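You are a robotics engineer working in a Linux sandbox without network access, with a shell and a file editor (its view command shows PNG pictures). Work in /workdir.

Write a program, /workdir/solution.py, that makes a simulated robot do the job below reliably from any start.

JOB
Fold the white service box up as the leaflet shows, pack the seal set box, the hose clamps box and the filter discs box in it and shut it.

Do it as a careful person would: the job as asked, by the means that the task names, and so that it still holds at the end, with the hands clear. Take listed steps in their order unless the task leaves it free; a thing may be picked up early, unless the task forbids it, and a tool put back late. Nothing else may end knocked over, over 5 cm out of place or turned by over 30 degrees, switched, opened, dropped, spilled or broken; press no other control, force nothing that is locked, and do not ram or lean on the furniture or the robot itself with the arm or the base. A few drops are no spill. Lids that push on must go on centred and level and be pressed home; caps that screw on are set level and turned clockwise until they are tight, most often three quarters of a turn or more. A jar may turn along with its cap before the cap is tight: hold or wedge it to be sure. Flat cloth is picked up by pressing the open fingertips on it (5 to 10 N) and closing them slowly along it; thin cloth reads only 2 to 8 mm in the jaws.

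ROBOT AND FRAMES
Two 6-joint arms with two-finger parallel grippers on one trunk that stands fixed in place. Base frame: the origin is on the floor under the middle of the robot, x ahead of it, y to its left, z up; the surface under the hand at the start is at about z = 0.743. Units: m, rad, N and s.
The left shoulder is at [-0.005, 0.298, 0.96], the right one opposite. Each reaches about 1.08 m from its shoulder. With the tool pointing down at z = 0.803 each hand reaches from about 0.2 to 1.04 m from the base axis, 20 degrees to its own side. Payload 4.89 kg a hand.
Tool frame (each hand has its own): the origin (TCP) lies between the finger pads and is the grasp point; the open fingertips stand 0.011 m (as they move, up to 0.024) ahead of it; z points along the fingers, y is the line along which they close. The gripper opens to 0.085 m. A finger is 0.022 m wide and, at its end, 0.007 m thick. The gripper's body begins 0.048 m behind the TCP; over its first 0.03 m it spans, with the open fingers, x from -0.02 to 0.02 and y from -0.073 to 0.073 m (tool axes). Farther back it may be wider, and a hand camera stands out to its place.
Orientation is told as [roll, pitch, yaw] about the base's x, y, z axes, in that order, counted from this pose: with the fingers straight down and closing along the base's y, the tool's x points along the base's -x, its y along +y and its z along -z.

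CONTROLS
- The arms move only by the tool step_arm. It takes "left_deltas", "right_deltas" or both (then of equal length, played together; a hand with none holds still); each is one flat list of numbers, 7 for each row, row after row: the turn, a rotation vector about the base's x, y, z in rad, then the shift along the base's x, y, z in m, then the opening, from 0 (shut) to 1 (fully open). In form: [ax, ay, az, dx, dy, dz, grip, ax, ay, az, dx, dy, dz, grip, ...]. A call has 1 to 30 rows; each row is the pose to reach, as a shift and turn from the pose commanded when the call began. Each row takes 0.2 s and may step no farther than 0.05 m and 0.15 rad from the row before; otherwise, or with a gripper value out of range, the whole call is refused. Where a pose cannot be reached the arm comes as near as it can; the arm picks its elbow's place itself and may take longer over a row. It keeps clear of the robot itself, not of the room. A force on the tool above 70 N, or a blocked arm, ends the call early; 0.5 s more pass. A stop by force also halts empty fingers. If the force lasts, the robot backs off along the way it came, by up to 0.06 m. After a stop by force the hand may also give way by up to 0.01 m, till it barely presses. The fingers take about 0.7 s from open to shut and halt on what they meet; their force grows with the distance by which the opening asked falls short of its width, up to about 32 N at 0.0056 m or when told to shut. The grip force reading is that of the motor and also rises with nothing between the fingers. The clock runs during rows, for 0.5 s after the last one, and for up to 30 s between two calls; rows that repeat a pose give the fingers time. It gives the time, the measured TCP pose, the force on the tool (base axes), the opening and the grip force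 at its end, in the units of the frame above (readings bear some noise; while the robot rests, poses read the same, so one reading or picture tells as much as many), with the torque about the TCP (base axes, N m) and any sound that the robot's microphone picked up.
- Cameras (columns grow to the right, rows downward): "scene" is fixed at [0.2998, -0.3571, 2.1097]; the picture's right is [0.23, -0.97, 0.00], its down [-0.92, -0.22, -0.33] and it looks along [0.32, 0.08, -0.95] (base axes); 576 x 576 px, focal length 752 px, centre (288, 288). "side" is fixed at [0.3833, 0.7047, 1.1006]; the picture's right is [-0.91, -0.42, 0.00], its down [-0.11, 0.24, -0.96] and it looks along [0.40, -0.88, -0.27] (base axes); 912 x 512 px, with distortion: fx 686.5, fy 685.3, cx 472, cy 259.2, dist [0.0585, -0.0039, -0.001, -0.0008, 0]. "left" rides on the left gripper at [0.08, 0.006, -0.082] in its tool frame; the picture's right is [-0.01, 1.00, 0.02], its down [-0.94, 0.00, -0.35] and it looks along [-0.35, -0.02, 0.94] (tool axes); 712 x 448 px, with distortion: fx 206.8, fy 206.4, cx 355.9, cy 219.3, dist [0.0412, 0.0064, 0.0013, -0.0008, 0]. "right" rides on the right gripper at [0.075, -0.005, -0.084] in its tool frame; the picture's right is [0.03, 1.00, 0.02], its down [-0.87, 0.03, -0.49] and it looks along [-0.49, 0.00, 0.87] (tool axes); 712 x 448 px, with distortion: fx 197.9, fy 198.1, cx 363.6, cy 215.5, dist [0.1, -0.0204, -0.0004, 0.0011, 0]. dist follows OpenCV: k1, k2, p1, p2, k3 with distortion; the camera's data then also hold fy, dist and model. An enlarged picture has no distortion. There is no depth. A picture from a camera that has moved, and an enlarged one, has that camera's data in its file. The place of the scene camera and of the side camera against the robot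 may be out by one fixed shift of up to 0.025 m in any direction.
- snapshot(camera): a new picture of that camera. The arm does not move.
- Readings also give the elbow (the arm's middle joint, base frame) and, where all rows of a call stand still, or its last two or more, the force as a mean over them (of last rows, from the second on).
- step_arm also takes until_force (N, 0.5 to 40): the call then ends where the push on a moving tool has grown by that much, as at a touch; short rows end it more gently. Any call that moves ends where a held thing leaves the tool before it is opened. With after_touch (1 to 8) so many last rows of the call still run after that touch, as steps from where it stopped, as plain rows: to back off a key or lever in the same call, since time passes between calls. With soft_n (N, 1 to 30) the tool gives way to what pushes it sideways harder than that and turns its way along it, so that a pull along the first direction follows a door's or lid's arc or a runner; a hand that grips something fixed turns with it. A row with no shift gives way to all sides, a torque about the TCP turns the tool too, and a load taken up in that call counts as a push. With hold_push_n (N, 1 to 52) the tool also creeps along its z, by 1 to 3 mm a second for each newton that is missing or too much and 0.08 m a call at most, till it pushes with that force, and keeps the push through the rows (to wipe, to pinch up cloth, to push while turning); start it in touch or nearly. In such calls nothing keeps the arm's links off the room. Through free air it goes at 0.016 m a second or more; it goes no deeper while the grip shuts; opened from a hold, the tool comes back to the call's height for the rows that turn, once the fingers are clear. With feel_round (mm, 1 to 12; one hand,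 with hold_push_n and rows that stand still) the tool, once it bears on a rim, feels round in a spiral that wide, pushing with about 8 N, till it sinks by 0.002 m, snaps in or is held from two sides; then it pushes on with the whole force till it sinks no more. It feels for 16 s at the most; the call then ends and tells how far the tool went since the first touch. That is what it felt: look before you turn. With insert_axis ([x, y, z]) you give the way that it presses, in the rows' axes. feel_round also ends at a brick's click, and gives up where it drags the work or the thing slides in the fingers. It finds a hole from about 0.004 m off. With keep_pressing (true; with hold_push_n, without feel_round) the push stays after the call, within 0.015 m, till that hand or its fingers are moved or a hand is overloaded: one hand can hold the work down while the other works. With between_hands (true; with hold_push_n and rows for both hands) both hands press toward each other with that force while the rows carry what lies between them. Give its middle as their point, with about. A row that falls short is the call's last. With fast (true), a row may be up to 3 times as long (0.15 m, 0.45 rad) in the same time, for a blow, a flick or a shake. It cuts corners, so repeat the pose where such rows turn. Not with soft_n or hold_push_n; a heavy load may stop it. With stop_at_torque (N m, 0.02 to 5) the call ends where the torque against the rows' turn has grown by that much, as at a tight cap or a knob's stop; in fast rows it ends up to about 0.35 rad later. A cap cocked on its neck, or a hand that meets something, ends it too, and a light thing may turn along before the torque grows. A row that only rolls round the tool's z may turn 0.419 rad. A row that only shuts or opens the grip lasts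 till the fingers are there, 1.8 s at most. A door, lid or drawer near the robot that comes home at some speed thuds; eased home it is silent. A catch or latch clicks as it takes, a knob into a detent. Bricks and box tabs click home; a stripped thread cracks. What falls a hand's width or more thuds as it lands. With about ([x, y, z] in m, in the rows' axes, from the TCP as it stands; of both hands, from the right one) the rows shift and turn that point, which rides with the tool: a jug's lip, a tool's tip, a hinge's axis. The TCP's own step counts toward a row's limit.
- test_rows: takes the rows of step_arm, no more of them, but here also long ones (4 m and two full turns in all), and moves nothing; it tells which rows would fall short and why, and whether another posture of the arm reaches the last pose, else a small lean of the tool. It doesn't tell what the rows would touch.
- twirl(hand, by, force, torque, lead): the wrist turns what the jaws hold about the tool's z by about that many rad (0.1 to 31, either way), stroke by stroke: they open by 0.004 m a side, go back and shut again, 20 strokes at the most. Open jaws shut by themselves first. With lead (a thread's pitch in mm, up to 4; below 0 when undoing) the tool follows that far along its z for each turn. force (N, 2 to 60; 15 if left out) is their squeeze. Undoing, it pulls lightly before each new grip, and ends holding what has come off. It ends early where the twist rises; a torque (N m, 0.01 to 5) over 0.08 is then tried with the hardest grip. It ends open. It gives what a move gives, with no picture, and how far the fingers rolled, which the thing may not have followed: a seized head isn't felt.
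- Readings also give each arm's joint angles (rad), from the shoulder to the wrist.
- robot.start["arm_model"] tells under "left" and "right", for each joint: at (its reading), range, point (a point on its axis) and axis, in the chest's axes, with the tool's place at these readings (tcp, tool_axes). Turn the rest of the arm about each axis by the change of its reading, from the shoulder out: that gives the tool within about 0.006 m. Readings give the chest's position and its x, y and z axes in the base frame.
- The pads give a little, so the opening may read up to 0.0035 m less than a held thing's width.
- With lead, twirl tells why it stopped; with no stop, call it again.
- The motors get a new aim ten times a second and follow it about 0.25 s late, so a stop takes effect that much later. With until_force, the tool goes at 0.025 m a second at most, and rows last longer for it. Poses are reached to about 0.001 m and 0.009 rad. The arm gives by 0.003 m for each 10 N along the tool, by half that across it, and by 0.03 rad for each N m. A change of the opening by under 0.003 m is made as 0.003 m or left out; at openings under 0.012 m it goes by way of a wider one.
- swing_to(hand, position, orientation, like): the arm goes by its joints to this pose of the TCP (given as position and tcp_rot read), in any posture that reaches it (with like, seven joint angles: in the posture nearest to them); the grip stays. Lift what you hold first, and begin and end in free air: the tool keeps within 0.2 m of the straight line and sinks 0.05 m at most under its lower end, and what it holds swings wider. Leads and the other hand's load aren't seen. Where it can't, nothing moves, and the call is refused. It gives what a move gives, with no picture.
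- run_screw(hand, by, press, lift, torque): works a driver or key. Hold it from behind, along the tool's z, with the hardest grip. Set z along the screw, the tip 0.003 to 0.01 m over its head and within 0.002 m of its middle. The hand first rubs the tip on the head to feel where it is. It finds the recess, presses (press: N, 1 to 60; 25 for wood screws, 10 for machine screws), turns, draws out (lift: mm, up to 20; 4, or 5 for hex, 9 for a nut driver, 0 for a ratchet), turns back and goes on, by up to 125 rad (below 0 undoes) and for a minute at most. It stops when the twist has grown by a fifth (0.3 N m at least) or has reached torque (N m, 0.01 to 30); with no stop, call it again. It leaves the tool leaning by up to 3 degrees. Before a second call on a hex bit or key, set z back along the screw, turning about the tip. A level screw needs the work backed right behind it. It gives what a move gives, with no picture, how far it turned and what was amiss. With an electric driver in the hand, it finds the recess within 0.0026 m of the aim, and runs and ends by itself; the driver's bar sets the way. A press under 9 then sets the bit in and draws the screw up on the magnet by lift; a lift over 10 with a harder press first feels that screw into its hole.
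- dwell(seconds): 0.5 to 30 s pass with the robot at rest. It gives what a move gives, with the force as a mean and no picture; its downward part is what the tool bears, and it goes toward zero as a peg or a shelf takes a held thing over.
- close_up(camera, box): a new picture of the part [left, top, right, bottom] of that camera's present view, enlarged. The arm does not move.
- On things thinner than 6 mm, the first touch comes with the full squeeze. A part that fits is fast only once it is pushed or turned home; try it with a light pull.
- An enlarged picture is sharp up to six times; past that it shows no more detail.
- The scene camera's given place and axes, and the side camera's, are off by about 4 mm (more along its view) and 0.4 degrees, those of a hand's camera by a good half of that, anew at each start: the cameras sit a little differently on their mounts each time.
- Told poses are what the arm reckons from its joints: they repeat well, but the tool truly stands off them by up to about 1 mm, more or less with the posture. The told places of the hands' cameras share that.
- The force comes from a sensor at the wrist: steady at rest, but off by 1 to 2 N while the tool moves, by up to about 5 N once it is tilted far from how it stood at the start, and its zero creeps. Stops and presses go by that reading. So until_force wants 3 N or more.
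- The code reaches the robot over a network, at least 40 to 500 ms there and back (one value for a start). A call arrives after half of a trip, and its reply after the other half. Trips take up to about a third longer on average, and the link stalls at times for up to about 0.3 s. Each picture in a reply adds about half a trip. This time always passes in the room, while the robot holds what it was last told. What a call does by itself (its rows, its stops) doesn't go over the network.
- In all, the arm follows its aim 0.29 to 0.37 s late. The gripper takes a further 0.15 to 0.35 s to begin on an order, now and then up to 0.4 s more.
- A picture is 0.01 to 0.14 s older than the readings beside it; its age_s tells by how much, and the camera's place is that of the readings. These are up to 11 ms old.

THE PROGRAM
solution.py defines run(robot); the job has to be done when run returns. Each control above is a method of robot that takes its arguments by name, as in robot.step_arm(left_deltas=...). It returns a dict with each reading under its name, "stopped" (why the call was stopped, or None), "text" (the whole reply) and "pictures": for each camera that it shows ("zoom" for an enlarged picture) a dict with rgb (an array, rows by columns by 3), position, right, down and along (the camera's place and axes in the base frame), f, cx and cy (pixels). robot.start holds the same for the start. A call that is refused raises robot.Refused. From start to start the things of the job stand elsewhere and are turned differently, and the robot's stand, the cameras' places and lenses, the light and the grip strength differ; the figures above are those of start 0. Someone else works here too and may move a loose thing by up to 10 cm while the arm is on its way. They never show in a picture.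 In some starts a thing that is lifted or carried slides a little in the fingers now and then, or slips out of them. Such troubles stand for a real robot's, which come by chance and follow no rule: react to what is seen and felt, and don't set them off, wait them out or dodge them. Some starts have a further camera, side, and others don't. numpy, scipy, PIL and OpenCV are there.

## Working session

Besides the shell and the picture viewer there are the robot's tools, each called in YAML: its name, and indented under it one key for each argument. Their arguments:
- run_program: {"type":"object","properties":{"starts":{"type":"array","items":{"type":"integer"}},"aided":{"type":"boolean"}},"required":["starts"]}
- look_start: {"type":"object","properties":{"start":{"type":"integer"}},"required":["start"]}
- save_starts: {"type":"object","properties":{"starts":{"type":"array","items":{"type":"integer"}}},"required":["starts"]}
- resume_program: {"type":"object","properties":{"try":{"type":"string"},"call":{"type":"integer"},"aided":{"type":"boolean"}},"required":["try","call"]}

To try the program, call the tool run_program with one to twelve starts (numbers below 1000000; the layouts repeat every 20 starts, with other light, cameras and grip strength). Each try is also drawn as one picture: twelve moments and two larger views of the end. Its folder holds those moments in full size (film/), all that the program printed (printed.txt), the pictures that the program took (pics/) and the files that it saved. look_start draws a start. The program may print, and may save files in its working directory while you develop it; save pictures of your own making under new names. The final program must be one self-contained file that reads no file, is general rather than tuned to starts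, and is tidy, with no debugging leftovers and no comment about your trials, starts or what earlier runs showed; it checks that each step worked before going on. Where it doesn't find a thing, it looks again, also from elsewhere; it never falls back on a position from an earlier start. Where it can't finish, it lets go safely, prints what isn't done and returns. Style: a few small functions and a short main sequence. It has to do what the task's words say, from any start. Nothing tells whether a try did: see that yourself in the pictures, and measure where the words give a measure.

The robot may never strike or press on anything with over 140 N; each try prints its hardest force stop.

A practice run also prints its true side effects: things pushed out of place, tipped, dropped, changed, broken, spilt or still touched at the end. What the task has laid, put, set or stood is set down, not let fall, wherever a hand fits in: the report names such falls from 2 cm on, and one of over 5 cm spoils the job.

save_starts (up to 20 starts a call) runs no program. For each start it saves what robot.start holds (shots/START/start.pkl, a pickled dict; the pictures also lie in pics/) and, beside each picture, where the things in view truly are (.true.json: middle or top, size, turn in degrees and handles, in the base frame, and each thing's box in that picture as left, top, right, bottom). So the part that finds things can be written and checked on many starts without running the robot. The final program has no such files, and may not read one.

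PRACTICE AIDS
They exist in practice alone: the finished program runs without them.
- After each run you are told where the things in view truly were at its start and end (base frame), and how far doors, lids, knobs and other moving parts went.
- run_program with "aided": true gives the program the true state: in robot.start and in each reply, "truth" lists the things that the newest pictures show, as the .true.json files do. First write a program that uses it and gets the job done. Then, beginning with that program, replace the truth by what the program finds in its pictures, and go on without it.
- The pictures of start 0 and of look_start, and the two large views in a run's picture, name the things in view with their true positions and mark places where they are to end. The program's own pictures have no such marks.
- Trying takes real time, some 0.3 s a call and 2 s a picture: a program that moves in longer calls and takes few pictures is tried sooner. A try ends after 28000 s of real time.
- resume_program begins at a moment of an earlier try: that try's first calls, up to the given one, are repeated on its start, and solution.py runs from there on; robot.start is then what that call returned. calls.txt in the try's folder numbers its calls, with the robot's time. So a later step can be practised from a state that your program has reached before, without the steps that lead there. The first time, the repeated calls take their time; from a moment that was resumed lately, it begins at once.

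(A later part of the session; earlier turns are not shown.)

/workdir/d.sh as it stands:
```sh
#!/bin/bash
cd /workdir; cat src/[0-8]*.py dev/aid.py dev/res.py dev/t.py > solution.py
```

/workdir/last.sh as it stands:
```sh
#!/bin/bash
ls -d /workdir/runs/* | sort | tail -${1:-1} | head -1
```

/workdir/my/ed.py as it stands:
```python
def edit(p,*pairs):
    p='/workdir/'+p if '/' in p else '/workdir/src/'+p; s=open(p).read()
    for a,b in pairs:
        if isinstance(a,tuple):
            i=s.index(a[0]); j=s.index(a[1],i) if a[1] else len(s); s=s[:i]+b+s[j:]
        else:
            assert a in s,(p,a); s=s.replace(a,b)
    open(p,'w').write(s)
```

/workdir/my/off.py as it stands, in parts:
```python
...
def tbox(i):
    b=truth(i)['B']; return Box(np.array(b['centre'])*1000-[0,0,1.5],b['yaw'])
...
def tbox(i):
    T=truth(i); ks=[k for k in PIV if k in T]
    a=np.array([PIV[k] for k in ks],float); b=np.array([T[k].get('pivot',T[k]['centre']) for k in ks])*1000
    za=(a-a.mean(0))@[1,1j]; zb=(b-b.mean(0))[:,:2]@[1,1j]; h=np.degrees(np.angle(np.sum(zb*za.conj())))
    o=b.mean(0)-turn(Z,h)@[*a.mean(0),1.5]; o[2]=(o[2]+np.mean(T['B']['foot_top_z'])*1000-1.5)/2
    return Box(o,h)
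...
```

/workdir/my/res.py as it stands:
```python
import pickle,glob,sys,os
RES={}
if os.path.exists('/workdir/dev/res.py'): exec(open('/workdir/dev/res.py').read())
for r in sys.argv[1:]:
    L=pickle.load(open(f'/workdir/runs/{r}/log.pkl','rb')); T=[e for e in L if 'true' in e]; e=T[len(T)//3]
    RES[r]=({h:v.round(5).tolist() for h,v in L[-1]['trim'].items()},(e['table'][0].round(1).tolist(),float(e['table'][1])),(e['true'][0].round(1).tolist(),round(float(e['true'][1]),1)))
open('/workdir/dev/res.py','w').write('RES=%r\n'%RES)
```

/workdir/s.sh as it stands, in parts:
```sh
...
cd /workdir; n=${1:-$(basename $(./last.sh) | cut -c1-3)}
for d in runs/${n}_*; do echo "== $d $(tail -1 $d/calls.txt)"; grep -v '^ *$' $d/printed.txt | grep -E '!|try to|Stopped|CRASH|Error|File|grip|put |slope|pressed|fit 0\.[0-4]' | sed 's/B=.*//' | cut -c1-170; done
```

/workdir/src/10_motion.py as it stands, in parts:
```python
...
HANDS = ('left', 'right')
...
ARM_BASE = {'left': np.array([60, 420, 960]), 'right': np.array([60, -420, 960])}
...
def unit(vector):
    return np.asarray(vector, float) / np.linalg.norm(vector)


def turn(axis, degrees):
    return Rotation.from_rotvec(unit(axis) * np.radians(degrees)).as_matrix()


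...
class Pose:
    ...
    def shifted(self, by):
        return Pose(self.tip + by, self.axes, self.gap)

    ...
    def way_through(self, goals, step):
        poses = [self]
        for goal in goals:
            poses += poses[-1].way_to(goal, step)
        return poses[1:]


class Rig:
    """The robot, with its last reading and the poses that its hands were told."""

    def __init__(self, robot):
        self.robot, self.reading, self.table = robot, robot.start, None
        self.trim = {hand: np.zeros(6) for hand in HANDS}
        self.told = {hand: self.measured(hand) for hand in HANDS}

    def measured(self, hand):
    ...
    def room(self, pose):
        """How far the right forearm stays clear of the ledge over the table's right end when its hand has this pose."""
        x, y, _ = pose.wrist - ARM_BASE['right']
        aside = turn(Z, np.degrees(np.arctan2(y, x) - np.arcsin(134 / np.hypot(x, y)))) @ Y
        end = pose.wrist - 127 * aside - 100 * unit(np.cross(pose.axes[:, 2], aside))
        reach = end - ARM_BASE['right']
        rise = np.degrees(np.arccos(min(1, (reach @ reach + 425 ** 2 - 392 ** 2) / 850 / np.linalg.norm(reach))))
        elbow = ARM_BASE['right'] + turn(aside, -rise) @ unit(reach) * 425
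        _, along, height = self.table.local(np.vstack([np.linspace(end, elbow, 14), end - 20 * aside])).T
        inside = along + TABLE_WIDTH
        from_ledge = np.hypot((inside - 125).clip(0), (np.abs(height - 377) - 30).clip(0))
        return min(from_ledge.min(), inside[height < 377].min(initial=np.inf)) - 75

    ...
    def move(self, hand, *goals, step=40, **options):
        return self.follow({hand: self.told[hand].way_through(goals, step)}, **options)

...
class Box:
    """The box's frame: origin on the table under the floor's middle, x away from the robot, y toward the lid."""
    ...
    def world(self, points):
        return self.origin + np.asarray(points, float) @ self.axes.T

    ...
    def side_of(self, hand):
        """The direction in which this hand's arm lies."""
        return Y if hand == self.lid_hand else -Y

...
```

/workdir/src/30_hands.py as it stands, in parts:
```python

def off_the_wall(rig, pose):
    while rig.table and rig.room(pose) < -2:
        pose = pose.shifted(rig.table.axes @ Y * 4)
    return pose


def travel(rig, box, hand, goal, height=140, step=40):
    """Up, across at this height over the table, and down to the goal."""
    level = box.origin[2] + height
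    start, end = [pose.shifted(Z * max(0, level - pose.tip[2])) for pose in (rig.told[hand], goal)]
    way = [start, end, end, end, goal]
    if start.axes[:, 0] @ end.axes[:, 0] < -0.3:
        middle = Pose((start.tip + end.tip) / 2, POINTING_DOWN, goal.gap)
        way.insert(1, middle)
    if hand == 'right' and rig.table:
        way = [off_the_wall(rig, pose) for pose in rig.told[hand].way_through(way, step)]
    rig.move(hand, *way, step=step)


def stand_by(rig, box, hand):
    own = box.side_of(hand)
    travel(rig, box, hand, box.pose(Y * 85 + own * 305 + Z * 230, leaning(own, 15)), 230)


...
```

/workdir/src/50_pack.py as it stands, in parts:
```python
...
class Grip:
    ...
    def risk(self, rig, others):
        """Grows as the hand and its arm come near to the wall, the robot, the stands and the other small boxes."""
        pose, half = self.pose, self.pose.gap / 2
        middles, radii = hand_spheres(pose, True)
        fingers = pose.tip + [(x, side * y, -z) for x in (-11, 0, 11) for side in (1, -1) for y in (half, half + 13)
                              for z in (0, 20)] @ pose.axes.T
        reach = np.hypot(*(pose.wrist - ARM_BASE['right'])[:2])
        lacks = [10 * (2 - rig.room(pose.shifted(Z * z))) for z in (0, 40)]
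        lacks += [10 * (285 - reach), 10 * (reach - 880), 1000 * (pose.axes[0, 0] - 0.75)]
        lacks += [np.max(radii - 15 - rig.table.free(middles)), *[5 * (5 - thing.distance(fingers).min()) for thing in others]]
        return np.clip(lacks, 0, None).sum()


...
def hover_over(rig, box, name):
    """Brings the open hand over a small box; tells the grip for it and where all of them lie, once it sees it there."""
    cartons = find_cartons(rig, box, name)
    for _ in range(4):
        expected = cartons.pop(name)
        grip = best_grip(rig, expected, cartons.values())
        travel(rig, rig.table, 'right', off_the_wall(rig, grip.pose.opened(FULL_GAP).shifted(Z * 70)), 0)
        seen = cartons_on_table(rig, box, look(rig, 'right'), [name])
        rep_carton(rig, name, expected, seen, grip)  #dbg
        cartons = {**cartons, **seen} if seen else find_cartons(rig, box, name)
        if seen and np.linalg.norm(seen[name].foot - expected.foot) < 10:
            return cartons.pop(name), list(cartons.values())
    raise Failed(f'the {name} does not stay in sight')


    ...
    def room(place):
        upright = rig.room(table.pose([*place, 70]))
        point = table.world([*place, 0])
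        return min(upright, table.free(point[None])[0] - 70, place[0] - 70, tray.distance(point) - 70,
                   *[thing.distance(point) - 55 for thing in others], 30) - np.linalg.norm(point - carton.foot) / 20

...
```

```bash
cd /workdir && python3 - <<'E'
import sys; sys.path.insert(0,'my')
from ed import edit
edit('src/10_motion.py',
("class Rig:",'''def forearm(hand, pose):
    """The forearm's end when its hand has this pose, and the direction across the plane in which the arm bends."""
    inward = 1 if hand == 'right' else -1
    x, y, _ = pose.wrist - ARM_BASE[hand]
    aside = turn(Z, np.degrees(np.arctan2(y, x) - inward * np.arcsin(min(1, 134 / np.hypot(x, y))))) @ Y
    return pose.wrist - 127 * inward * aside - 100 * unit(np.cross(pose.axes[:, 2], aside)), aside


def spare_reach(hand, pose):
    """How much nearer to its base and how much farther from it the arm could hold this pose."""
    return (np.hypot(*(pose.wrist - ARM_BASE[hand])[:2]) - 275,
            810 - np.linalg.norm(forearm(hand, pose)[0] - ARM_BASE[hand]))


class Rig:'''),
(("        x, y, _ = pose.wrist - ARM_BASE['right']\n        aside","        reach = end - ARM"),"        end, aside = forearm('right', pose)\n"))
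edit('src/30_hands.py',
(("def off_the_wall","def travel"),'''def attainable(rig, hand, pose):
    """The pose, shifted as far as it takes to bring it within the arm's reach and off the wall."""
    for _ in range(100):
        (near, far), outward = spare_reach(hand, pose), unit((pose.wrist - ARM_BASE[hand]) * [1, 1, 0])
        if hand == 'right' and rig.table and rig.room(pose) < -2:
            pose = pose.shifted(rig.table.axes @ Y * 4)
        elif min(near, far) < 0:
            pose = pose.shifted(outward * (4 if near < 0 else -4))
        else:
            break
    return pose


'''),
(("    if hand == 'right' and rig.table:\n        way","\n\ndef stand_by"),"    rig.move(hand, *[attainable(rig, hand, pose) for pose in rig.told[hand].way_through(way, step)], step=step)\n"))
edit('src/50_pack.py',("off_the_wall(rig, grip","attainable(rig, 'right', grip"),
("        reach = np.hypot(*(pose.wrist - ARM_BASE['right'])[:2])\n",""),
("[10 * (285 - reach), 10 * (reach - 880), 1000","[10 * (10 - min(spare_reach('right', pose))), 1000"))
E
cat > my/reach.py <<'E'
from off import *
for i in range(20):
    box=tbox(i); room=Box(box.world([0,55,0]),0); out=[]
    P=lambda t,c,d: room.pose(np.array(t)+Z*d,Z,c,85)
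    f=lambda h,ps:(np.min([spare_reach(h,p) for p in ps],0).round().astype(int).tolist())
    print(i,box.origin[:2].round(),round(box.heading),'L',f('left',[P(0*Y,c,250) for c in (Y,-X,-Y)]),f('left',[P([-100,350,0],Y,350),P([-100,420,0],-X,350)]),'R',f('right',[P(0*Y,c,250) for c in (Y,-X,-Y)]),
     'notch',[[min(f(h,[box.pose(box.side_of(h)[1]*np.array([s*106.5,141.5,0]))])) for h in HANDS] for s in (1,-1)])
E
python3 my/reach.py
```

```text
0 [ 679. -151.] -32 L [558, 33] [282, 210] R [446, 138] notch [[-15, 223], [200, 280]]
1 [452. -92.] -25 L [346, 230] [43, 375] R [287, 283] notch [[225, 65], [216, 180]]
2 [ 732. -122.] -3 L [557, 38] [304, 205] R [486, 105] notch [[35, 307], [226, 134]]
3 [646. 102.] 6 L [362, 219] [213, 271] R [543, 51] notch [[225, 305], [227, 112]]
4 [518. 146.] 33 L [210, 342] [75, 342] R [472, 112] notch [[205, 317], [87, 116]]
5 [629.  99.] -21 L [373, 204] [220, 259] R [544, 46] notch [[166, 322], [267, 211]]
6 [660. -43.] 7 L [445, 143] [218, 277] R [458, 131] notch [[167, 284], [308, 155]]
7 [696. -45.] 52 L [458, 128] [218, 270] R [445, 140] notch [[262, 210], [272, 25]]
8 [539. 134.] -5 L [262, 300] [127, 314] R [502, 84] notch [[304, 280], [134, 221]]
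9 [594. -75.] 18 L [406, 178] [143, 323] R [377, 204] notch [[245, 234], [278, 200]]
10 [ 613. -114.] -22 L [475, 112] [204, 276] R [401, 181] notch [[86, 180], [298, 310]]
11 [691. 121.] -8 L [409, 172] [274, 216] R [598, -5] notch [[143, 267], [289, 107]]
12 [664. -80.] -16 L [489, 98] [245, 246] R [458, 126] notch [[77, 243], [286, 230]]
13 [744. 125.] -2 L [451, 138] [321, 188] R [636, -36] notch [[110, 219], [323, 38]]
14 [ 535. -126.] -49 L [451, 138] [151, 313] R [338, 240] notch [[78, 135], [290, 180]]
15 [576.  96.] 158 L [346, 234] [121, 345] R [405, 181] notch [[220, 264], [214, 285]]
16 [553.  50.] 5 L [306, 261] [114, 329] R [441, 140] notch [[296, 236], [169, 221]]
17 [657.  -4.] 32 L [407, 178] [194, 296] R [458, 131] notch [[261, 295], [287, 81]]
18 [666. -92.] 21 L [471, 115] [213, 269] R [423, 159] notch [[181, 303], [304, 129]]
19 [748.   3.] -11 L [512, 74] [323, 185] R [571, 18] notch [[46, 287], [258, 109]]
```

```bash
cd /workdir && ./d.sh && python3 -c "import solution" && sed -i "s/|grip|put |slope|pressed|/|put False|slope|/; s/| sed/| grep -v 'heard: click' | sed/" s.sh && cat s.sh
```

```text
#!/bin/bash
# summary of the last run's tries
cd /workdir; n=${1:-$(basename $(./last.sh) | cut -c1-3)}
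for d in runs/${n}_*; do echo "== $d $(tail -1 $d/calls.txt)"; grep -v '^ *$' $d/printed.txt | grep -E '!|try to|Stopped|CRASH|Error|File|put False|slope|fit 0\.[0-4]' | grep -v 'heard: click' | sed 's/B=.*//' | cut -c1-170; done
```

run_program:
  starts: [33,27,28,34,21,39]
  aided: true

```text
start 33: the program ran to its end; ended at 1299 s after 508 calls; force stops 0; side effects: none; picture: runs/060_start33/film.png
truly, at the start (base frame, m): white service box middle [0.744, 0.125, 0.732], turned -2.0 degrees; seal set box middle [0.673, -0.241, 0.74], turned -151.0 degrees; white service box inside top [0.744, 0.127, 0.733], turned -2.0 degrees; hose clamps box middle [0.9, -0.269, 0.739], turned -39.0 degrees; filter discs box middle [0.767, -0.209, 0.739], turned 77.0 degrees; white service box left side middle [0.62, 0.129, 0.732], turned to -0.0 degrees (shut 90.0, open 0.0); white service box left back ear middle [0.623, 0.231, 0.732], turned to 0.0 degrees (shut 90.0, open 0.0); white service box left front ear middle [0.617, 0.026, 0.732], turned to -0.0 degrees (shut 90.0, open 0.0); white service box left lid wing middle [0.638, 0.345, 0.732], turned to 0.0 degrees (shut 90.0, open 0.0); white service box back wall middle [0.747, 0.234, 0.732], turned to -0.0 degrees (shut 90.0, open 0.0); white service box front wall middle [0.741, 0.016, 0.732], turned to -0.0 degrees (shut 90.0, open 0.0); white service box wall top middle [0.739, -0.02, 0.732], turned to -0.0 degrees (shut 90.0, open 0.0); white service box lid middle [0.75, 0.338, 0.732], turned to -0.0 degrees (shut 90.0, open 0.0); white service box inner wall middle [0.738, -0.055, 0.732], turned to -0.0 degrees (shut 90.0, open 0.0)
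truly, at the end (base frame, m): white service box middle [0.658, 0.106, 0.732], turned 6.0 degrees; seal set box middle [0.609, 0.104, 0.743], turned -84.0 degrees; white service box inside top [0.658, 0.107, 0.733], turned 6.0 degrees; hose clamps box middle [0.683, 0.147, 0.742], turned 6.0 degrees; filter discs box middle [0.687, 0.087, 0.742], turned -84.0 degrees; white service box lid middle [0.657, 0.112, 0.793], turned to 94.2 degrees (shut 90.0, open 0.0); white service box back wall middle [0.649, 0.183, 0.764], turned to 88.4 degrees (shut 90.0, open 0.0); white service box left back ear middle [0.588, 0.17, 0.764], turned to 92.2 degrees (shut 90.0, open 0.0); white service box right back ear middle [0.712, 0.185, 0.764], turned to 89.8 degrees (shut 90.0, open 0.0); white service box left lid wing middle [0.573, 0.1, 0.769], turned to 94.7 degrees (shut 90.0, open 0.0); white service box right lid wing middle [0.742, 0.119, 0.769], turned to 95.2 degrees (shut 90.0, open 0.0); white service box wall top middle [0.666, 0.033, 0.797], turned to 88.6 degrees (shut 90.0, open 0.0); white service box left side middle [0.567, 0.095, 0.764], turned to 89.8 degrees (shut 90.0, open 0.0); white service box right side middle [0.749, 0.116, 0.764], turned to 89.7 degrees (shut 90.0, open 0.0); white service box lid flap middle [0.665, 0.041, 0.762], turned to 85.8 degrees (shut 90.0, open 0.0); white service box inner wall middle [0.666, 0.036, 0.765], turned to 90.7 degrees (shut 90.0, open 0.0)
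truly, parts that move: white service box left side turns from 90 (shut) to 0 (open) degrees: -0 at the start, -0 to 151.1 on the way, 89.8 at the end; white service box left back ear turns from 90 (shut) to 0 (open) degrees: 0 at the start, -44.3 to 160.4 on the way, 92.2 at the end; white service box left front ear turns from 90 (shut) to 0 (open) degrees: -0 at the start, -44.4 to 160.1 on the way, 89.6 at the end; white service box left lid wing turns from 90 (shut) to 0 (open) degrees: 0 at the start, 0 to 161.2 on the way, 94.7 at the end; white service box back wall turns from 90 (shut) to 0 (open) degrees: -0 at the start, -0 to 90.5 on the way, 88.4 at the end; white service box front wall turns from 90 (shut) to 0 (open) degrees: -0 at the start, -0 to 90.5 on the way, 89.6 at the end; white service box wall top turns from 90 (shut) to 0 (open) degrees: -0 at the start, -0 to 96.1 on the way, 88.6 at the end; white service box lid turns from 90 (shut) to 0 (open) degrees: -0 at the start, -0.6 to 94.2 on the way, 94.2 at the end

start 27: the program ran to its end; ended at 188 s after 67 calls; force stops 0; side effects: none; picture: runs/060_start27/film.png
truly, at the start (base frame, m): white service box middle [0.696, -0.045, 0.741], turned 52.0 degrees; seal set box middle [0.823, -0.39, 0.749], turned -166.0 degrees; white service box inside top [0.694, -0.044, 0.743], turned 52.0 degrees; hose clamps box middle [0.966, -0.161, 0.749], turned 172.0 degrees; filter discs box middle [0.743, -0.282, 0.749], turned -25.0 degrees; white service box back wall middle [0.61, 0.023, 0.741], turned to -0.0 degrees (shut 90.0, open 0.0); white service box right back ear middle [0.692, 0.116, 0.741], turned to 0.0 degrees (shut 90.0, open 0.0); white service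 box lid middle [0.528, 0.087, 0.741], turned to -0.0 degrees (shut 90.0, open 0.0); white service box right lid wing middle [0.595, 0.177, 0.741], turned to 0.0 degrees (shut 90.0, open 0.0); white service box right side middle [0.773, 0.052, 0.741], turned to -0.0 degrees (shut 90.0, open 0.0); white service box left back ear middle [0.538, -0.079, 0.741], turned to 0.0 degrees (shut 90.0, open 0.0); white service box left lid wing middle [0.457, 0.002, 0.741], turned to 0.0 degrees (shut 90.0, open 0.0); white service box lid flap middle [0.451, 0.149, 0.741], turned to -0.0 degrees (shut 90.0, open 0.0); white service box left side middle [0.619, -0.143, 0.741], turned to -0.0 degrees (shut 90.0, open 0.0); white service box front wall middle [0.781, -0.113, 0.741], turned to -0.0 degrees (shut 90.0, open 0.0); white service box right front ear middle [0.853, -0.012, 0.741], turned to -0.0 degrees (shut 90.0, open 0.0)
truly, at the end (base frame, m): white service box middle [0.642, -0.057, 0.742], turned 38.0 degrees; seal set box middle [0.823, -0.39, 0.749], turned -166.0 degrees; white service box inside top [0.641, -0.056, 0.743], turned 38.0 degrees; hose clamps box middle [0.966, -0.161, 0.749], turned 172.0 degrees; filter discs box middle [0.723, -0.305, 0.749], turned -4.0 degrees; white service box front wall middle [0.709, -0.144, 0.742], turned to 0.0 degrees (shut 90.0, open 0.0); white service box wall top middle [0.731, -0.172, 0.742], turned to 0.0 degrees (shut 90.0, open 0.0); white service box lid flap middle [0.45, 0.189, 0.741], turned to 0.0 degrees (shut 90.0, open 0.0); white service box left side middle [0.544, -0.134, 0.741], turned to -0.0 degrees (shut 90.0, open 0.0); white service box right side middle [0.74, 0.019, 0.742], turned to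 0.0 degrees (shut 90.0, open 0.0); white service box left front ear middle [0.607, -0.214, 0.742], turned to 0.7 degrees (shut 90.0, open 0.0); white service box back wall middle [0.575, 0.029, 0.742], turned to -0.0 degrees (shut 90.0, open 0.0); white service box inner wall middle [0.753, -0.2, 0.742], turned to 0.0 degrees (shut 90.0, open 0.0); white service box right front ear middle [0.803, -0.062, 0.742], turned to 0.0 degrees (shut 90.0, open 0.0); white service box left back ear middle [0.481, -0.052, 0.742], turned to 0.0 degrees (shut 90.0, open 0.0); white service box right back ear middle [0.677, 0.1, 0.742], turned to 0.2 degrees (shut 90.0, open 0.0)
truly, parts that move: white service box back wall turns from 90 (shut) to 0 (open) degrees: -0 at the start, -0 to -0 on the way, -0 at the end; white service box right back ear turns from 90 (shut) to 0 (open) degrees: 0 at the start, 0 to 0.2 on the way, 0.2 at the end; white service box lid turns from 90 (shut) to 0 (open) degrees: -0 at the start, -0 to -0 on the way, 0 at the end; white service box right lid wing turns from 90 (shut) to 0 (open) degrees: 0 at the start, 0 to 0 on the way, 0 at the end; white service box right side turns from 90 (shut) to 0 (open) degrees: -0 at the start, -0 to -0 on the way, 0 at the end; white service box left back ear turns from 90 (shut) to 0 (open) degrees: 0 at the start, 0 to 0 on the way, 0 at the end; white service box left lid wing turns from 90 (shut) to 0 (open) degrees: 0 at the start, 0 to 0 on the way, 0 at the end; white service box lid flap turns from 90 (shut) to 0 (open) degrees: -0 at the start, -0 to -0 on the way, 0 at the end

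start 28: the program ran to its end; ended at 1241 s after 450 calls; force stops 0; side effects: none; picture: runs/060_start28/film.png
truly, at the start (base frame, m): white service box middle [0.539, 0.133, 0.749], turned -5.0 degrees; seal set box middle [0.786, -0.253, 0.756], turned -58.0 degrees; white service box inside top [0.539, 0.135, 0.75], turned -5.0 degrees; hose clamps box middle [0.549, -0.241, 0.756], turned -34.0 degrees; filter discs box middle [0.758, -0.083, 0.756], turned 95.0 degrees; white service box back wall middle [0.549, 0.242, 0.749], turned to -0.0 degrees (shut 90.0, open 0.0); white service box left side middle [0.415, 0.145, 0.749], turned to -0.0 degrees (shut 90.0, open 0.0); white service box right side middle [0.663, 0.122, 0.749], turned to -0.0 degrees (shut 90.0, open 0.0); white service box front wall middle [0.529, 0.025, 0.749], turned to -0.0 degrees (shut 90.0, open 0.0); white service box left back ear middle [0.425, 0.247, 0.749], turned to 0.0 degrees (shut 90.0, open 0.0); white service box right back ear middle [0.672, 0.224, 0.749], turned to 0.0 degrees (shut 90.0, open 0.0); white service box inner wall middle [0.523, -0.046, 0.749], turned to -0.0 degrees (shut 90.0, open 0.0); white service box wall top middle [0.526, -0.011, 0.749], turned to -0.0 degrees (shut 90.0, open 0.0); white service box left front ear middle [0.406, 0.042, 0.749], turned to -0.0 degrees (shut 90.0, open 0.0); white service box right front ear middle [0.653, 0.02, 0.749], turned to -0.0 degrees (shut 90.0, open 0.0); white service box lid middle [0.558, 0.346, 0.749], turned to -0.0 degrees (shut 90.0, open 0.0)
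truly, at the end (base frame, m): white service box middle [0.561, 0.149, 0.749], turned 9.0 degrees; seal set box middle [0.559, -0.027, 0.756], turned -79.0 degrees; white service box inside top [0.561, 0.151, 0.75], turned 9.0 degrees; hose clamps box middle [0.549, -0.241, 0.756], turned -34.0 degrees; filter discs box middle [0.758, -0.083, 0.756], turned 95.0 degrees; white service box lid flap middle [0.52, 0.401, 0.881], turned to 60.5 degrees (shut 90.0, open 0.0); white service box lid middle [0.529, 0.342, 0.816], turned to 5.1 degrees (shut 90.0, open 0.0); white service box right lid wing middle [0.615, 0.346, 0.838], turned to 95.0 degrees (shut 90.0, open 0.0); white service box left lid wing middle [0.447, 0.318, 0.838], turned to 94.2 degrees (shut 90.0, open 0.0); white service box wall top middle [0.573, 0.077, 0.814], turned to 89.7 degrees (shut 90.0, open 0.0); white service box front wall middle [0.574, 0.073, 0.781], turned to 89.6 degrees (shut 90.0, open 0.0); white service box right front ear middle [0.635, 0.087, 0.781], turned to 89.6 degrees (shut 90.0, open 0.0); white service box inner wall middle [0.572, 0.08, 0.782], turned to 89.7 degrees (shut 90.0, open 0.0); white service box left front ear middle [0.512, 0.067, 0.781], turned to 89.6 degrees (shut 90.0, open 0.0); white service box back wall middle [0.544, 0.254, 0.763], turned to 26.8 degrees (shut 90.0, open 0.0); leaflet middle [0.838, 0.509, 0.88], turned -65.0 degrees
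truly, parts that move: white service box back wall turns from 90 (shut) to 0 (open) degrees: -0 at the start, -0 to 84.7 on the way, 26.8 at the end; white service box left side turns from 90 (shut) to 0 (open) degrees: -0 at the start, -0 to 150 on the way, 90 at the end; white service box right side turns from 90 (shut) to 0 (open) degrees: -0 at the start, -0 to 148.6 on the way, 89.4 at the end; white service box front wall turns from 90 (shut) to 0 (open) degrees: -0 at the start, -0 to 90.5 on the way, 89.6 at the end; white service box left back ear turns from 90 (shut) to 0 (open) degrees: 0 at the start, -39.8 to 161 on the way, 93 at the end; white service box right back ear turns from 90 (shut) to 0 (open) degrees: 0 at the start, -33.8 to 159.3 on the way, 91.9 at the end; white service box inner wall turns from 90 (shut) to 0 (open) degrees: -0 at the start, -0.5 to 109.3 on the way, 89.7 at the end; white service box wall top turns from 90 (shut) to 0 (open) degrees: -0 at the start, -0.8 to 97.4 on the way, 89.7 at the end

start 34: the program ran to its end; ended at 1175 s after 440 calls; force stops 0; side effects: none; picture: runs/060_start34/film.png
truly, at the start (base frame, m): white service box middle [0.535, -0.126, 0.734], turned -49.0 degrees; seal set box middle [0.464, -0.554, 0.741], turned 135.0 degrees; white service box inside top [0.536, -0.125, 0.736], turned -49.0 degrees; hose clamps box middle [0.586, -0.416, 0.742], turned 122.0 degrees; filter discs box middle [0.407, -0.386, 0.741], turned 147.0 degrees; white service box left side middle [0.453, -0.033, 0.734], turned to -0.0 degrees (shut 90.0, open 0.0); white service box left back ear middle [0.53, 0.035, 0.734], turned to 0.0 degrees (shut 90.0, open 0.0); white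 service box left front ear middle [0.376, -0.1, 0.734], turned to -0.0 degrees (shut 90.0, open 0.0); white service box back wall middle [0.617, -0.054, 0.734], turned to -0.0 degrees (shut 90.0, open 0.0); white service box front wall middle [0.453, -0.198, 0.734], turned to -0.0 degrees (shut 90.0, open 0.0); white service box wall top middle [0.426, -0.222, 0.734], turned to -0.0 degrees (shut 90.0, open 0.0); white service box inner wall middle [0.399, -0.245, 0.734], turned to -0.0 degrees (shut 90.0, open 0.0); white service box left lid wing middle [0.624, 0.101, 0.734], turned to 0.0 degrees (shut 90.0, open 0.0); white service box right side middle [0.617, -0.219, 0.734], turned to -0.0 degrees (shut 90.0, open 0.0); white service box lid middle [0.695, 0.015, 0.734], turned to -0.0 degrees (shut 90.0, open 0.0); white service box right back ear middle [0.694, -0.152, 0.734], turned to 0.0 degrees (shut 90.0, open 0.0)
truly, at the end (base frame, m): white service box middle [0.51, -0.048, 0.734], turned -17.0 degrees; seal set box middle [0.467, -0.031, 0.744], turned -106.0 degrees; white service box inside top [0.51, -0.046, 0.736], turned -17.0 degrees; hose clamps box middle [0.547, -0.024, 0.745], turned -17.0 degrees; filter discs box middle [0.527, -0.08, 0.744], turned -17.0 degrees; white service box lid middle [0.512, -0.041, 0.797], turned to 93.7 degrees (shut 90.0, open 0.0); white service box back wall middle [0.533, 0.026, 0.767], turned to 88.3 degrees (shut 90.0, open 0.0); white service box left back ear middle [0.472, 0.04, 0.767], turned to 91.7 degrees (shut 90.0, open 0.0); white service box right back ear middle [0.591, 0.002, 0.767], turned to 91.7 degrees (shut 90.0, open 0.0); white service box left lid wing middle [0.43, -0.018, 0.772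], turned to 94.7 degrees (shut 90.0, open 0.0); white service box right lid wing middle [0.592, -0.069, 0.772], turned to 94.4 degrees (shut 90.0, open 0.0); white service box wall top middle [0.488, -0.118, 0.799], turned to 89.1 degrees (shut 90.0, open 0.0); white service box left side middle [0.423, -0.02, 0.767], turned to 89.9 degrees (shut 90.0, open 0.0); white service box right side middle [0.597, -0.075, 0.767], turned to 89.8 degrees (shut 90.0, open 0.0); white service box lid flap middle [0.49, -0.11, 0.766], turned to 86.3 degrees (shut 90.0, open 0.0); white service box inner wall middle [0.489, -0.114, 0.767], turned to 90.3 degrees (shut 90.0, open 0.0)
truly, parts that move: white service box left side turns from 90 (shut) to 0 (open) degrees: -0 at the start, -0 to 151.6 on the way, 89.9 at the end; white service box left back ear turns from 90 (shut) to 0 (open) degrees: 0 at the start, -46.1 to 159.8 on the way, 91.7 at the end; white service box left front ear turns from 90 (shut) to 0 (open) degrees: -0 at the start, -46.1 to 160 on the way, 89.6 at the end; white service box back wall turns from 90 (shut) to 0 (open) degrees: -0 at the start, -0 to 90.5 on the way, 88.3 at the end; white service box front wall turns from 90 (shut) to 0 (open) degrees: -0 at the start, -0 to 90.4 on the way, 89.6 at the end; white service box wall top turns from 90 (shut) to 0 (open) degrees: -0 at the start, -0.2 to 96.9 on the way, 89.1 at the end; white service box inner wall turns from 90 (shut) to 0 (open) degrees: -0 at the start, -0.1 to 109.5 on the way, 90.3 at the end; white service box left lid wing turns from 90 (shut) to 0 (open) degrees: 0 at the start, 0 to 161.1 on the way, 94.7 at the end

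start 21: the program ran to its end; ended at 1217 s after 440 calls; force stops 0; side effects: none; picture: runs/060_start21/film.png
truly, at the start (base frame, m): white service box middle [0.452, -0.093, 0.741], turned -25.0 degrees; seal set box middle [0.629, -0.43, 0.748], turned -105.0 degrees; white service box inside top [0.453, -0.091, 0.742], turned -25.0 degrees; hose clamps box middle [0.481, -0.509, 0.748], turned -125.0 degrees; filter discs box middle [0.546, -0.636, 0.749], turned 88.0 degrees; white service box back wall middle [0.498, 0.006, 0.741], turned to -0.0 degrees (shut 90.0, open 0.0); white service box right side middle [0.564, -0.145, 0.741], turned to -0.0 degrees (shut 90.0, open 0.0); white service box front wall middle [0.405, -0.191, 0.741], turned to -0.0 degrees (shut 90.0, open 0.0); white service box left side middle [0.34, -0.04, 0.741], turned to -0.0 degrees (shut 90.0, open 0.0); white service box right back ear middle [0.608, -0.053, 0.741], turned to 0.0 degrees (shut 90.0, open 0.0); white service box wall top middle [0.39, -0.224, 0.741], turned to -0.0 degrees (shut 90.0, open 0.0); white service box right front ear middle [0.52, -0.238, 0.741], turned to -0.0 degrees (shut 90.0, open 0.0); white service box left back ear middle [0.384, 0.053, 0.741], turned to 0.0 degrees (shut 90.0, open 0.0); white service box left front ear middle [0.296, -0.132, 0.741], turned to -0.0 degrees (shut 90.0, open 0.0); white service box inner wall middle [0.375, -0.256, 0.741], turned to -0.0 degrees (shut 90.0, open 0.0); white service box lid middle [0.543, 0.1, 0.741], turned to -0.0 degrees (shut 90.0, open 0.0)
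truly, at the end (base frame, m): white service box middle [0.459, -0.086, 0.741], turned -7.0 degrees; seal set box middle [0.409, -0.074, 0.751], turned 84.0 degrees; white service box inside top [0.459, -0.085, 0.742], turned -7.0 degrees; hose clamps box middle [0.491, -0.051, 0.751], turned -6.0 degrees; filter discs box middle [0.483, -0.113, 0.752], turned -96.0 degrees; white service box lid middle [0.46, -0.079, 0.803], turned to 93.5 degrees (shut 90.0, open 0.0); white service box back wall middle [0.468, -0.009, 0.773], turned to 88.2 degrees (shut 90.0, open 0.0); white service box left back ear middle [0.406, -0.007, 0.773], turned to 90.6 degrees (shut 90.0, open 0.0); white service box right back ear middle [0.529, -0.021, 0.773], turned to 90.5 degrees (shut 90.0, open 0.0); white service box left lid wing middle [0.375, -0.072, 0.779], turned to 94.4 degrees (shut 90.0, open 0.0); white service box right lid wing middle [0.544, -0.092, 0.779], turned to 95.0 degrees (shut 90.0, open 0.0); white service box wall top middle [0.45, -0.159, 0.806], turned to 88.7 degrees (shut 90.0, open 0.0); white service box left side middle [0.368, -0.076, 0.773], turned to 89.6 degrees (shut 90.0, open 0.0); white service box right side middle [0.55, -0.097, 0.773], turned to 89.6 degrees (shut 90.0, open 0.0); white service box lid flap middle [0.451, -0.151, 0.773], turned to 86.5 degrees (shut 90.0, open 0.0); white service box front wall middle [0.45, -0.163, 0.773], turned to 89.6 degrees (shut 90.0, open 0.0)
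truly, parts that move: white service box back wall turns from 90 (shut) to 0 (open) degrees: -0 at the start, -0 to 90.5 on the way, 88.2 at the end; white service box right side turns from 90 (shut) to 0 (open) degrees: -0 at the start, -0 to 148.6 on the way, 89.6 at the end; white service box front wall turns from 90 (shut) to 0 (open) degrees: -0 at the start, -0 to 90.5 on the way, 89.6 at the end; white service box left side turns from 90 (shut) to 0 (open) degrees: -0 at the start, -0 to 149.4 on the way, 89.6 at the end; white service box right back ear turns from 90 (shut) to 0 (open) degrees: 0 at the start, -33.8 to 159.1 on the way, 90.5 at the end; white service box wall top turns from 90 (shut) to 0 (open) degrees: -0 at the start, -0.3 to 97.9 on the way, 88.7 at the end; white service box right front ear turns from 90 (shut) to 0 (open) degrees: -0 at the start, -33.9 to 161 on the way, 89.6 at the end; white service box left back ear turns from 90 (shut) to 0 (open) degrees: 0 at the start, -37.5 to 160.2 on the way, 90.6 at the end

start 39: the program ran to its end; ended at 1370 s after 574 calls; force stops 0; side effects: none; picture: runs/060_start39/film.png
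truly, at the start (base frame, m): white service box middle [0.748, 0.003, 0.751], turned -11.0 degrees; seal set box middle [0.729, -0.309, 0.759], turned 50.0 degrees; white service box inside top [0.748, 0.005, 0.753], turned -11.0 degrees; hose clamps box middle [0.617, -0.395, 0.759], turned -98.0 degrees; filter discs box middle [0.885, -0.276, 0.758], turned 67.0 degrees; white service box left side middle [0.626, 0.027, 0.751], turned to -0.0 degrees (shut 90.0, open 0.0); white service box left back ear middle [0.646, 0.128, 0.751], turned to 0.0 degrees (shut 90.0, open 0.0); white service box left front ear middle [0.606, -0.074, 0.751], turned to -0.0 degrees (shut 90.0, open 0.0); white service box back wall middle [0.769, 0.11, 0.751], turned to -0.0 degrees (shut 90.0, open 0.0); white service box front wall middle [0.727, -0.104, 0.751], turned to -0.0 degrees (shut 90.0, open 0.0); white service box left lid wing middle [0.68, 0.237, 0.751], turned to 0.0 degrees (shut 90.0, open 0.0); white service box wall top middle [0.72, -0.139, 0.751], turned to -0.0 degrees (shut 90.0, open 0.0); white service box lid middle [0.789, 0.213, 0.751], turned to -0.0 degrees (shut 90.0, open 0.0); white service box inner wall middle [0.713, -0.174, 0.751], turned to -0.0 degrees (shut 90.0, open 0.0); white service box right side middle [0.87, -0.021, 0.751], turned to -0.0 degrees (shut 90.0, open 0.0); white service box right back ear middle [0.889, 0.08, 0.751], turned to 0.0 degrees (shut 90.0, open 0.0)
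truly, at the end (base frame, m): white service box middle [0.689, 0.039, 0.751], turned -7.0 degrees; seal set box middle [0.649, 0.047, 0.762], turned -96.0 degrees; white service box inside top [0.689, 0.041, 0.753], turned -7.0 degrees; hose clamps box middle [0.721, 0.071, 0.762], turned -7.0 degrees; filter discs box middle [0.885, -0.276, 0.758], turned 67.0 degrees; white service box lid flap middle [0.718, 0.292, 0.884], turned to 61.6 degrees (shut 90.0, open 0.0); white service box lid middle [0.711, 0.234, 0.818], turned to 4.8 degrees (shut 90.0, open 0.0); white service box right lid wing middle [0.795, 0.214, 0.841], turned to 94.8 degrees (shut 90.0, open 0.0); white service box left lid wing middle [0.626, 0.233, 0.841], turned to 94.8 degrees (shut 90.0, open 0.0); white service box wall top middle [0.681, -0.034, 0.816], turned to 89.5 degrees (shut 90.0, open 0.0); white service box inner wall middle [0.681, -0.03, 0.784], turned to 89.8 degrees (shut 90.0, open 0.0); white service box front wall middle [0.68, -0.037, 0.784], turned to 89.6 degrees (shut 90.0, open 0.0); white service box right front ear middle [0.742, -0.041, 0.784], turned to 89.6 degrees (shut 90.0, open 0.0); white service box left front ear middle [0.619, -0.026, 0.784], turned to 89.6 degrees (shut 90.0, open 0.0); white service box right side middle [0.78, 0.029, 0.784], turned to 89.7 degrees (shut 90.0, open 0.0); white service box left side middle [0.598, 0.05, 0.784], turned to 89.9 degrees (shut 90.0, open 0.0)
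truly, parts that move: white service box left side turns from 90 (shut) to 0 (open) degrees: -0 at the start, -0 to 151.5 on the way, 89.9 at the end; white service box left back ear turns from 90 (shut) to 0 (open) degrees: 0 at the start, -45.7 to 160 on the way, 92.4 at the end; white service box left front ear turns from 90 (shut) to 0 (open) degrees: -0 at the start, -45.7 to 158.8 on the way, 89.6 at the end; white service box back wall turns from 90 (shut) to 0 (open) degrees: -0 at the start, -0 to 85.3 on the way, 26.9 at the end; white service box front wall turns from 90 (shut) to 0 (open) degrees: -0 at the start, -0 to 90.4 on the way, 89.6 at the end; white service box left lid wing turns from 90 (shut) to 0 (open) degrees: 0 at the start, 0 to 161.6 on the way, 94.8 at the end; white service box wall top turns from 90 (shut) to 0 (open) degrees: -0 at the start, -0 to 96.6 on the way, 89.5 at the end; white service box lid turns from 90 (shut) to 0 (open) degrees: -0 at the start, -0 to 6.5 on the way, 4.8 at the end
```

```bash
cd /workdir; ./s.sh
```

```text
== runs/060_start21 440 1217.1 s snapshot
   slope -1.5 0.98661566
== runs/060_start27 67 187.7 s snapshot
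Stopped: the flat box could not be slid into place. Not done: raise a side wall, raise a side wall, fold an ear in, fold an ear in, fold an ear in, fold an ear in, raise 
== runs/060_start28 450 1240.7 s snapshot
50.8:1.6 50.7:2.0 50.6:2.2 50.5:2.3 50.4:2.6 50.3:2.0 50.2:1.9 50.1:2.4 50.0:2.0 49.9:2.4    ! 263 stopped in row 2 (right hand): the held thing left the tool; the comman
The try to pack the seal set box broke off: the seal set box does not stay in sight.
The try to pack the seal set box broke off: the seal set box does not stay in sight.
The try to pack the seal set box broke off: the seal set box was not found.
The try to pack the seal set box broke off: the seal set box does not stay in sight.
Stopped: could not pack the seal set box. Not done: pack the seal set box, pack the hose clamps box, pack the filter discs box, shut the lid.
== runs/060_start33 508 1299.3 s snapshot
The try to fold a wing in did not work.
[235] look fit 0.48 moved [1.4 0.9] err [1.2 2.1] -0.4
[325] look fit 0.49 moved [0.4 0.2] err [1.4 2.1] -0.4 ('seal', [-49.0, 4.0, 13.0], -90)
   ! 358 right hand out of reach, approached as far as the arm can: row 4 (row 4: joint 3 at its end (1 is at the shoulder); short by 0.006 m and 0.0 rad)
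The try to pack the hose clamps box broke off: a pose is out of reach.
   ! 360 heard: thud
[361] look fit 0.49 moved [0.6 0.1] err [1.5 2. ] -0.4 ('seal', [-49.0, 4.0, 13.0], -90)
[400] look fit 0.49 moved [0.4 0.2] err [1.4 2. ] -0.4 ('seal', [-49.0, 4.0, 13.0], -90) ('hose', [30.0, 39.0, 12.0], 0)
   slope -2.5 0.99155027
== runs/060_start34 440 1174.3 s snapshot
The try to raise the back wall did not work.
   slope -2.0 0.99243295
== runs/060_start39 574 1369.7 s snapshot
[228] look fit 0.49 moved [1.  0.2] err [1.6 0.8] 0.3
[232] look fit 0.46 moved [-0.6  1.7] err [-0.   2.2] 0.1
[273] look fit 0.48 moved [ 0.1 -1.7] err [0.1 0.6] -0.0
[277] look fit 0.46 moved [0.4 0.1] err [0.4 2.3] 0.1
52.4:0.8 52.0:0.7 51.9:1.3 51.8:2.1 51.7:1.5 51.6:2.2 51.5:2.0 51.4:2.4 51.3:2.8    ! 309 stopped in row 2 (right hand): the held thing left the tool; the commanded pose 
[329] look fit 0.41 moved [-8.4  0.2] err [0.1 2.5] -0.1 ('seal', [-42.0, 3.0, 12.0], -89)
[333] look fit 0.48 moved [-7.  -1.2] err [1.5 1. ] 0.2 ('seal', [-41.0, 3.0, 13.0], -89)
[337] look fit 0.38 moved [-6.7  0.8] err [1.7 3.2] -2.0 ('seal', [-42.0, 3.0, 12.0], -89)
The try to pack the seal set box broke off: the box was lost from sight.
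[342] look fit 0.47 moved [-6.9 -1.5] err [1.6 0.7] 0.2 ('seal', [-41.0, 3.0, 13.0], -89)
[346] look fit 0.37 moved [-7.  20.1] err [ 1.2 22.3] -2.4 ('seal', [-41.0, 3.0, 13.0], -89)
[354] look fit 0.35 moved [-9.3 20.1] err [-1.3 22.4] 2.4 ('seal', [-42.0, 3.0, 13.0], -89)
The try to pack the seal set box broke off: the box was lost from sight.
[359] look fit 0.45 moved [-6.8 -1.2] err [1.7 1. ] 0.3 ('seal', [-41.0, 3.0, 13.0], -89)
[363] look fit 0.34 moved [ -8.5 -36.3] err [  0.7 -34. ] 1.6 ('seal', [-42.0, 3.0, 12.0], -89)
[371] look fit 0.38 moved [-6.8 19.9] err [ 1.4 22.1] -2.3 ('seal', [-41.0, 3.0, 13.0], -89)
The try to pack the seal set box broke off: the box was lost from sight.
[418] look fit 0.49 moved [-0.2 -0.1] err [1.6 0.9] 0.2 ('seal', [-41.0, 3.0, 13.0], -89)
[463] look fit 0.46 moved [1.1 0.6] err [1.5 0.9] 0.3 ('seal', [-41.0, 3.0, 13.0], -89) ('hose', [28.0, 35.0, 13.0], 0)
[467] look fit 0.40 moved [ 0.8 22.1] err [ 1.3 22.4] -2.3 ('seal', [-41.0, 3.0, 12.0], -89) ('hose', [28.0, 35.0, 12.0], 0)
[471] look fit 0.43 moved [1.2 1.1] err [1.6 1.4] 0.3 ('seal', [-41.0, 3.0, 13.0], -89) ('hose', [28.0, 35.0, 13.0], 0)
[475] look fit 0.42 moved [-0.5  2. ] err [-0.1  2.3] -0.0 ('seal', [-41.0, 3.0, 12.0], -89) ('hose', [28.0, 35.0, 12.0], 0)
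The try to pack the hose clamps box broke off: the box was lost from sight.
[480] look fit 0.49 moved [1.2 0.7] err [1.6 1. ] 0.2 ('seal', [-41.0, 3.0, 13.0], -89) ('hose', [28.0, 35.0, 13.0], 0)
[484] look fit 0.39 moved [ 0.8 22.3] err [ 1.3 22.6] -2.4 ('seal', [-41.0, 3.0, 12.0], -89) ('hose', [28.0, 35.0, 12.0], 0)
[488] look fit 0.40 moved [-0.8  0.6] err [-0.4  0.9] -0.1 ('seal', [-41.0, 3.0, 13.0], -89) ('hose', [28.0, 35.0, 13.0], 0)
[492] look fit 0.37 moved [ 0.6 22.5] err [ 1.1 22.7] -2.3 ('seal', [-41.0, 3.0, 12.0], -89) ('hose', [28.0, 35.0, 12.0], 0)
The try to pack the hose clamps box broke off: the box was lost from sight.
[497] look fit 0.47 moved [1.1 1.2] err [1.6 1.5] 0.2 ('seal', [-41.0, 3.0, 13.0], -89) ('hose', [28.0, 35.0, 13.0], 0)
[501] look fit 0.45 moved [-0.4  1.9] err [0.  2.1] -0.0 ('seal', [-41.0, 3.0, 12.0], -89) ('hose', [28.0, 35.0, 12.0], 0)
[504] look fit 0.49 moved [ 1.4 -1.3] err [1.5 0.9] 0.3 ('seal', [-41.0, 3.0, 13.0], -89) ('hose', [28.0, 35.0, 13.0], 0)
[508] look fit 0.39 moved [ 1.3 19.9] err [ 1.4 22. ] -2.3 ('seal', [-41.0, 3.0, 13.0], -89) ('hose', [28.0, 35.0, 13.0], 0)
[512] look fit 0.43 moved [ 1.6 -0.7] err [1.6 1.5] 0.3 ('seal', [-41.0, 3.0, 13.0], -89) ('hose', [28.0, 35.0, 13.0], 0)
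[516] look fit 0.39 moved [ 1.5 19.1] err [ 1.6 21.2] -2.3 ('seal', [-41.0, 3.0, 13.0], -89) ('hose', [28.0, 35.0, 13.0], 0)
The try to pack the filter discs box broke off: the box was lost from sight.
[521] look fit 0.48 moved [-0.1 -1.9] err [-0.1  0.3] 0.0 ('seal', [-41.0, 3.0, 13.0], -89) ('hose', [28.0, 35.0, 13.0], 0)
[525] look fit 0.37 moved [ 1.3 19.8] err [ 1.4 21.9] -2.4 ('seal', [-41.0, 3.0, 13.0], -89) ('hose', [28.0, 35.0, 13.0], 0)
[529] look fit 0.45 moved [ 1.7 -0.5] err [1.7 1.7] 0.3 ('seal', [-41.0, 3.0, 13.0], -89) ('hose', [28.0, 35.0, 13.0], 0)
[533] look fit 0.36 moved [ 0.9 20.8] err [ 1.  22.9] -2.6 ('seal', [-41.0, 3.0, 13.0], -89) ('hose', [28.0, 35.0, 13.0], 0)
The try to pack the filter discs box broke off: the box was lost from sight.
[538] look fit 0.47 moved [ 1.5 -1.5] err [1.5 0.7] 0.3 ('seal', [-41.0, 3.0, 13.0], -89) ('hose', [28.0, 35.0, 13.0], 0)
[542] look fit 0.42 moved [ 1.2 20.3] err [ 1.3 22.4] -2.4 ('seal', [-41.0, 3.0, 12.0], -89) ('hose', [28.0, 35.0, 12.0], 0)
[546] look fit 0.47 moved [ 1.5 -0.9] err [1.6 1.3] 0.2 ('seal', [-41.0, 3.0, 13.0], -89) ('hose', [28.0, 35.0, 13.0], 0)
[550] look fit 0.39 moved [  0.  -31.5] err [  0.  -29.3] 1.1 ('seal', [-41.0, 3.0, 12.0], -89) ('hose', [28.0, 35.0, 12.0], 0)
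The try to pack the filter discs box broke off: the box was lost from sight.
[555] look fit 0.45 moved [ 1.5 -0.9] err [1.6 1.2] 0.2 ('seal', [-41.0, 3.0, 13.0], -89) ('hose', [28.0, 35.0, 13.0], 0)
[559] look fit 0.35 moved [ 1.2 32.1] err [ 1.3 34.2] -2.5 ('seal', [-41.0, 3.0, 13.0], -89) ('hose', [28.0, 35.0, 13.0], 0)
[563] look fit 0.46 moved [ 1.6 -0.6] err [1.7 1.6] 0.3 ('seal', [-41.0, 3.0, 13.0], -89) ('hose', [28.0, 35.0, 13.0], 0)
[567] look fit 0.41 moved [ 0.6 20.6] err [ 0.7 22.7] -2.6 ('seal', [-41.0, 3.0, 13.0], -89) ('hose', [28.0, 35.0, 13.0], 0)
The try to pack the filter discs box broke off: the box was lost from sight.
Stopped: could not pack the filter discs box. Not done: pack the filter discs box, shut the lid.
```

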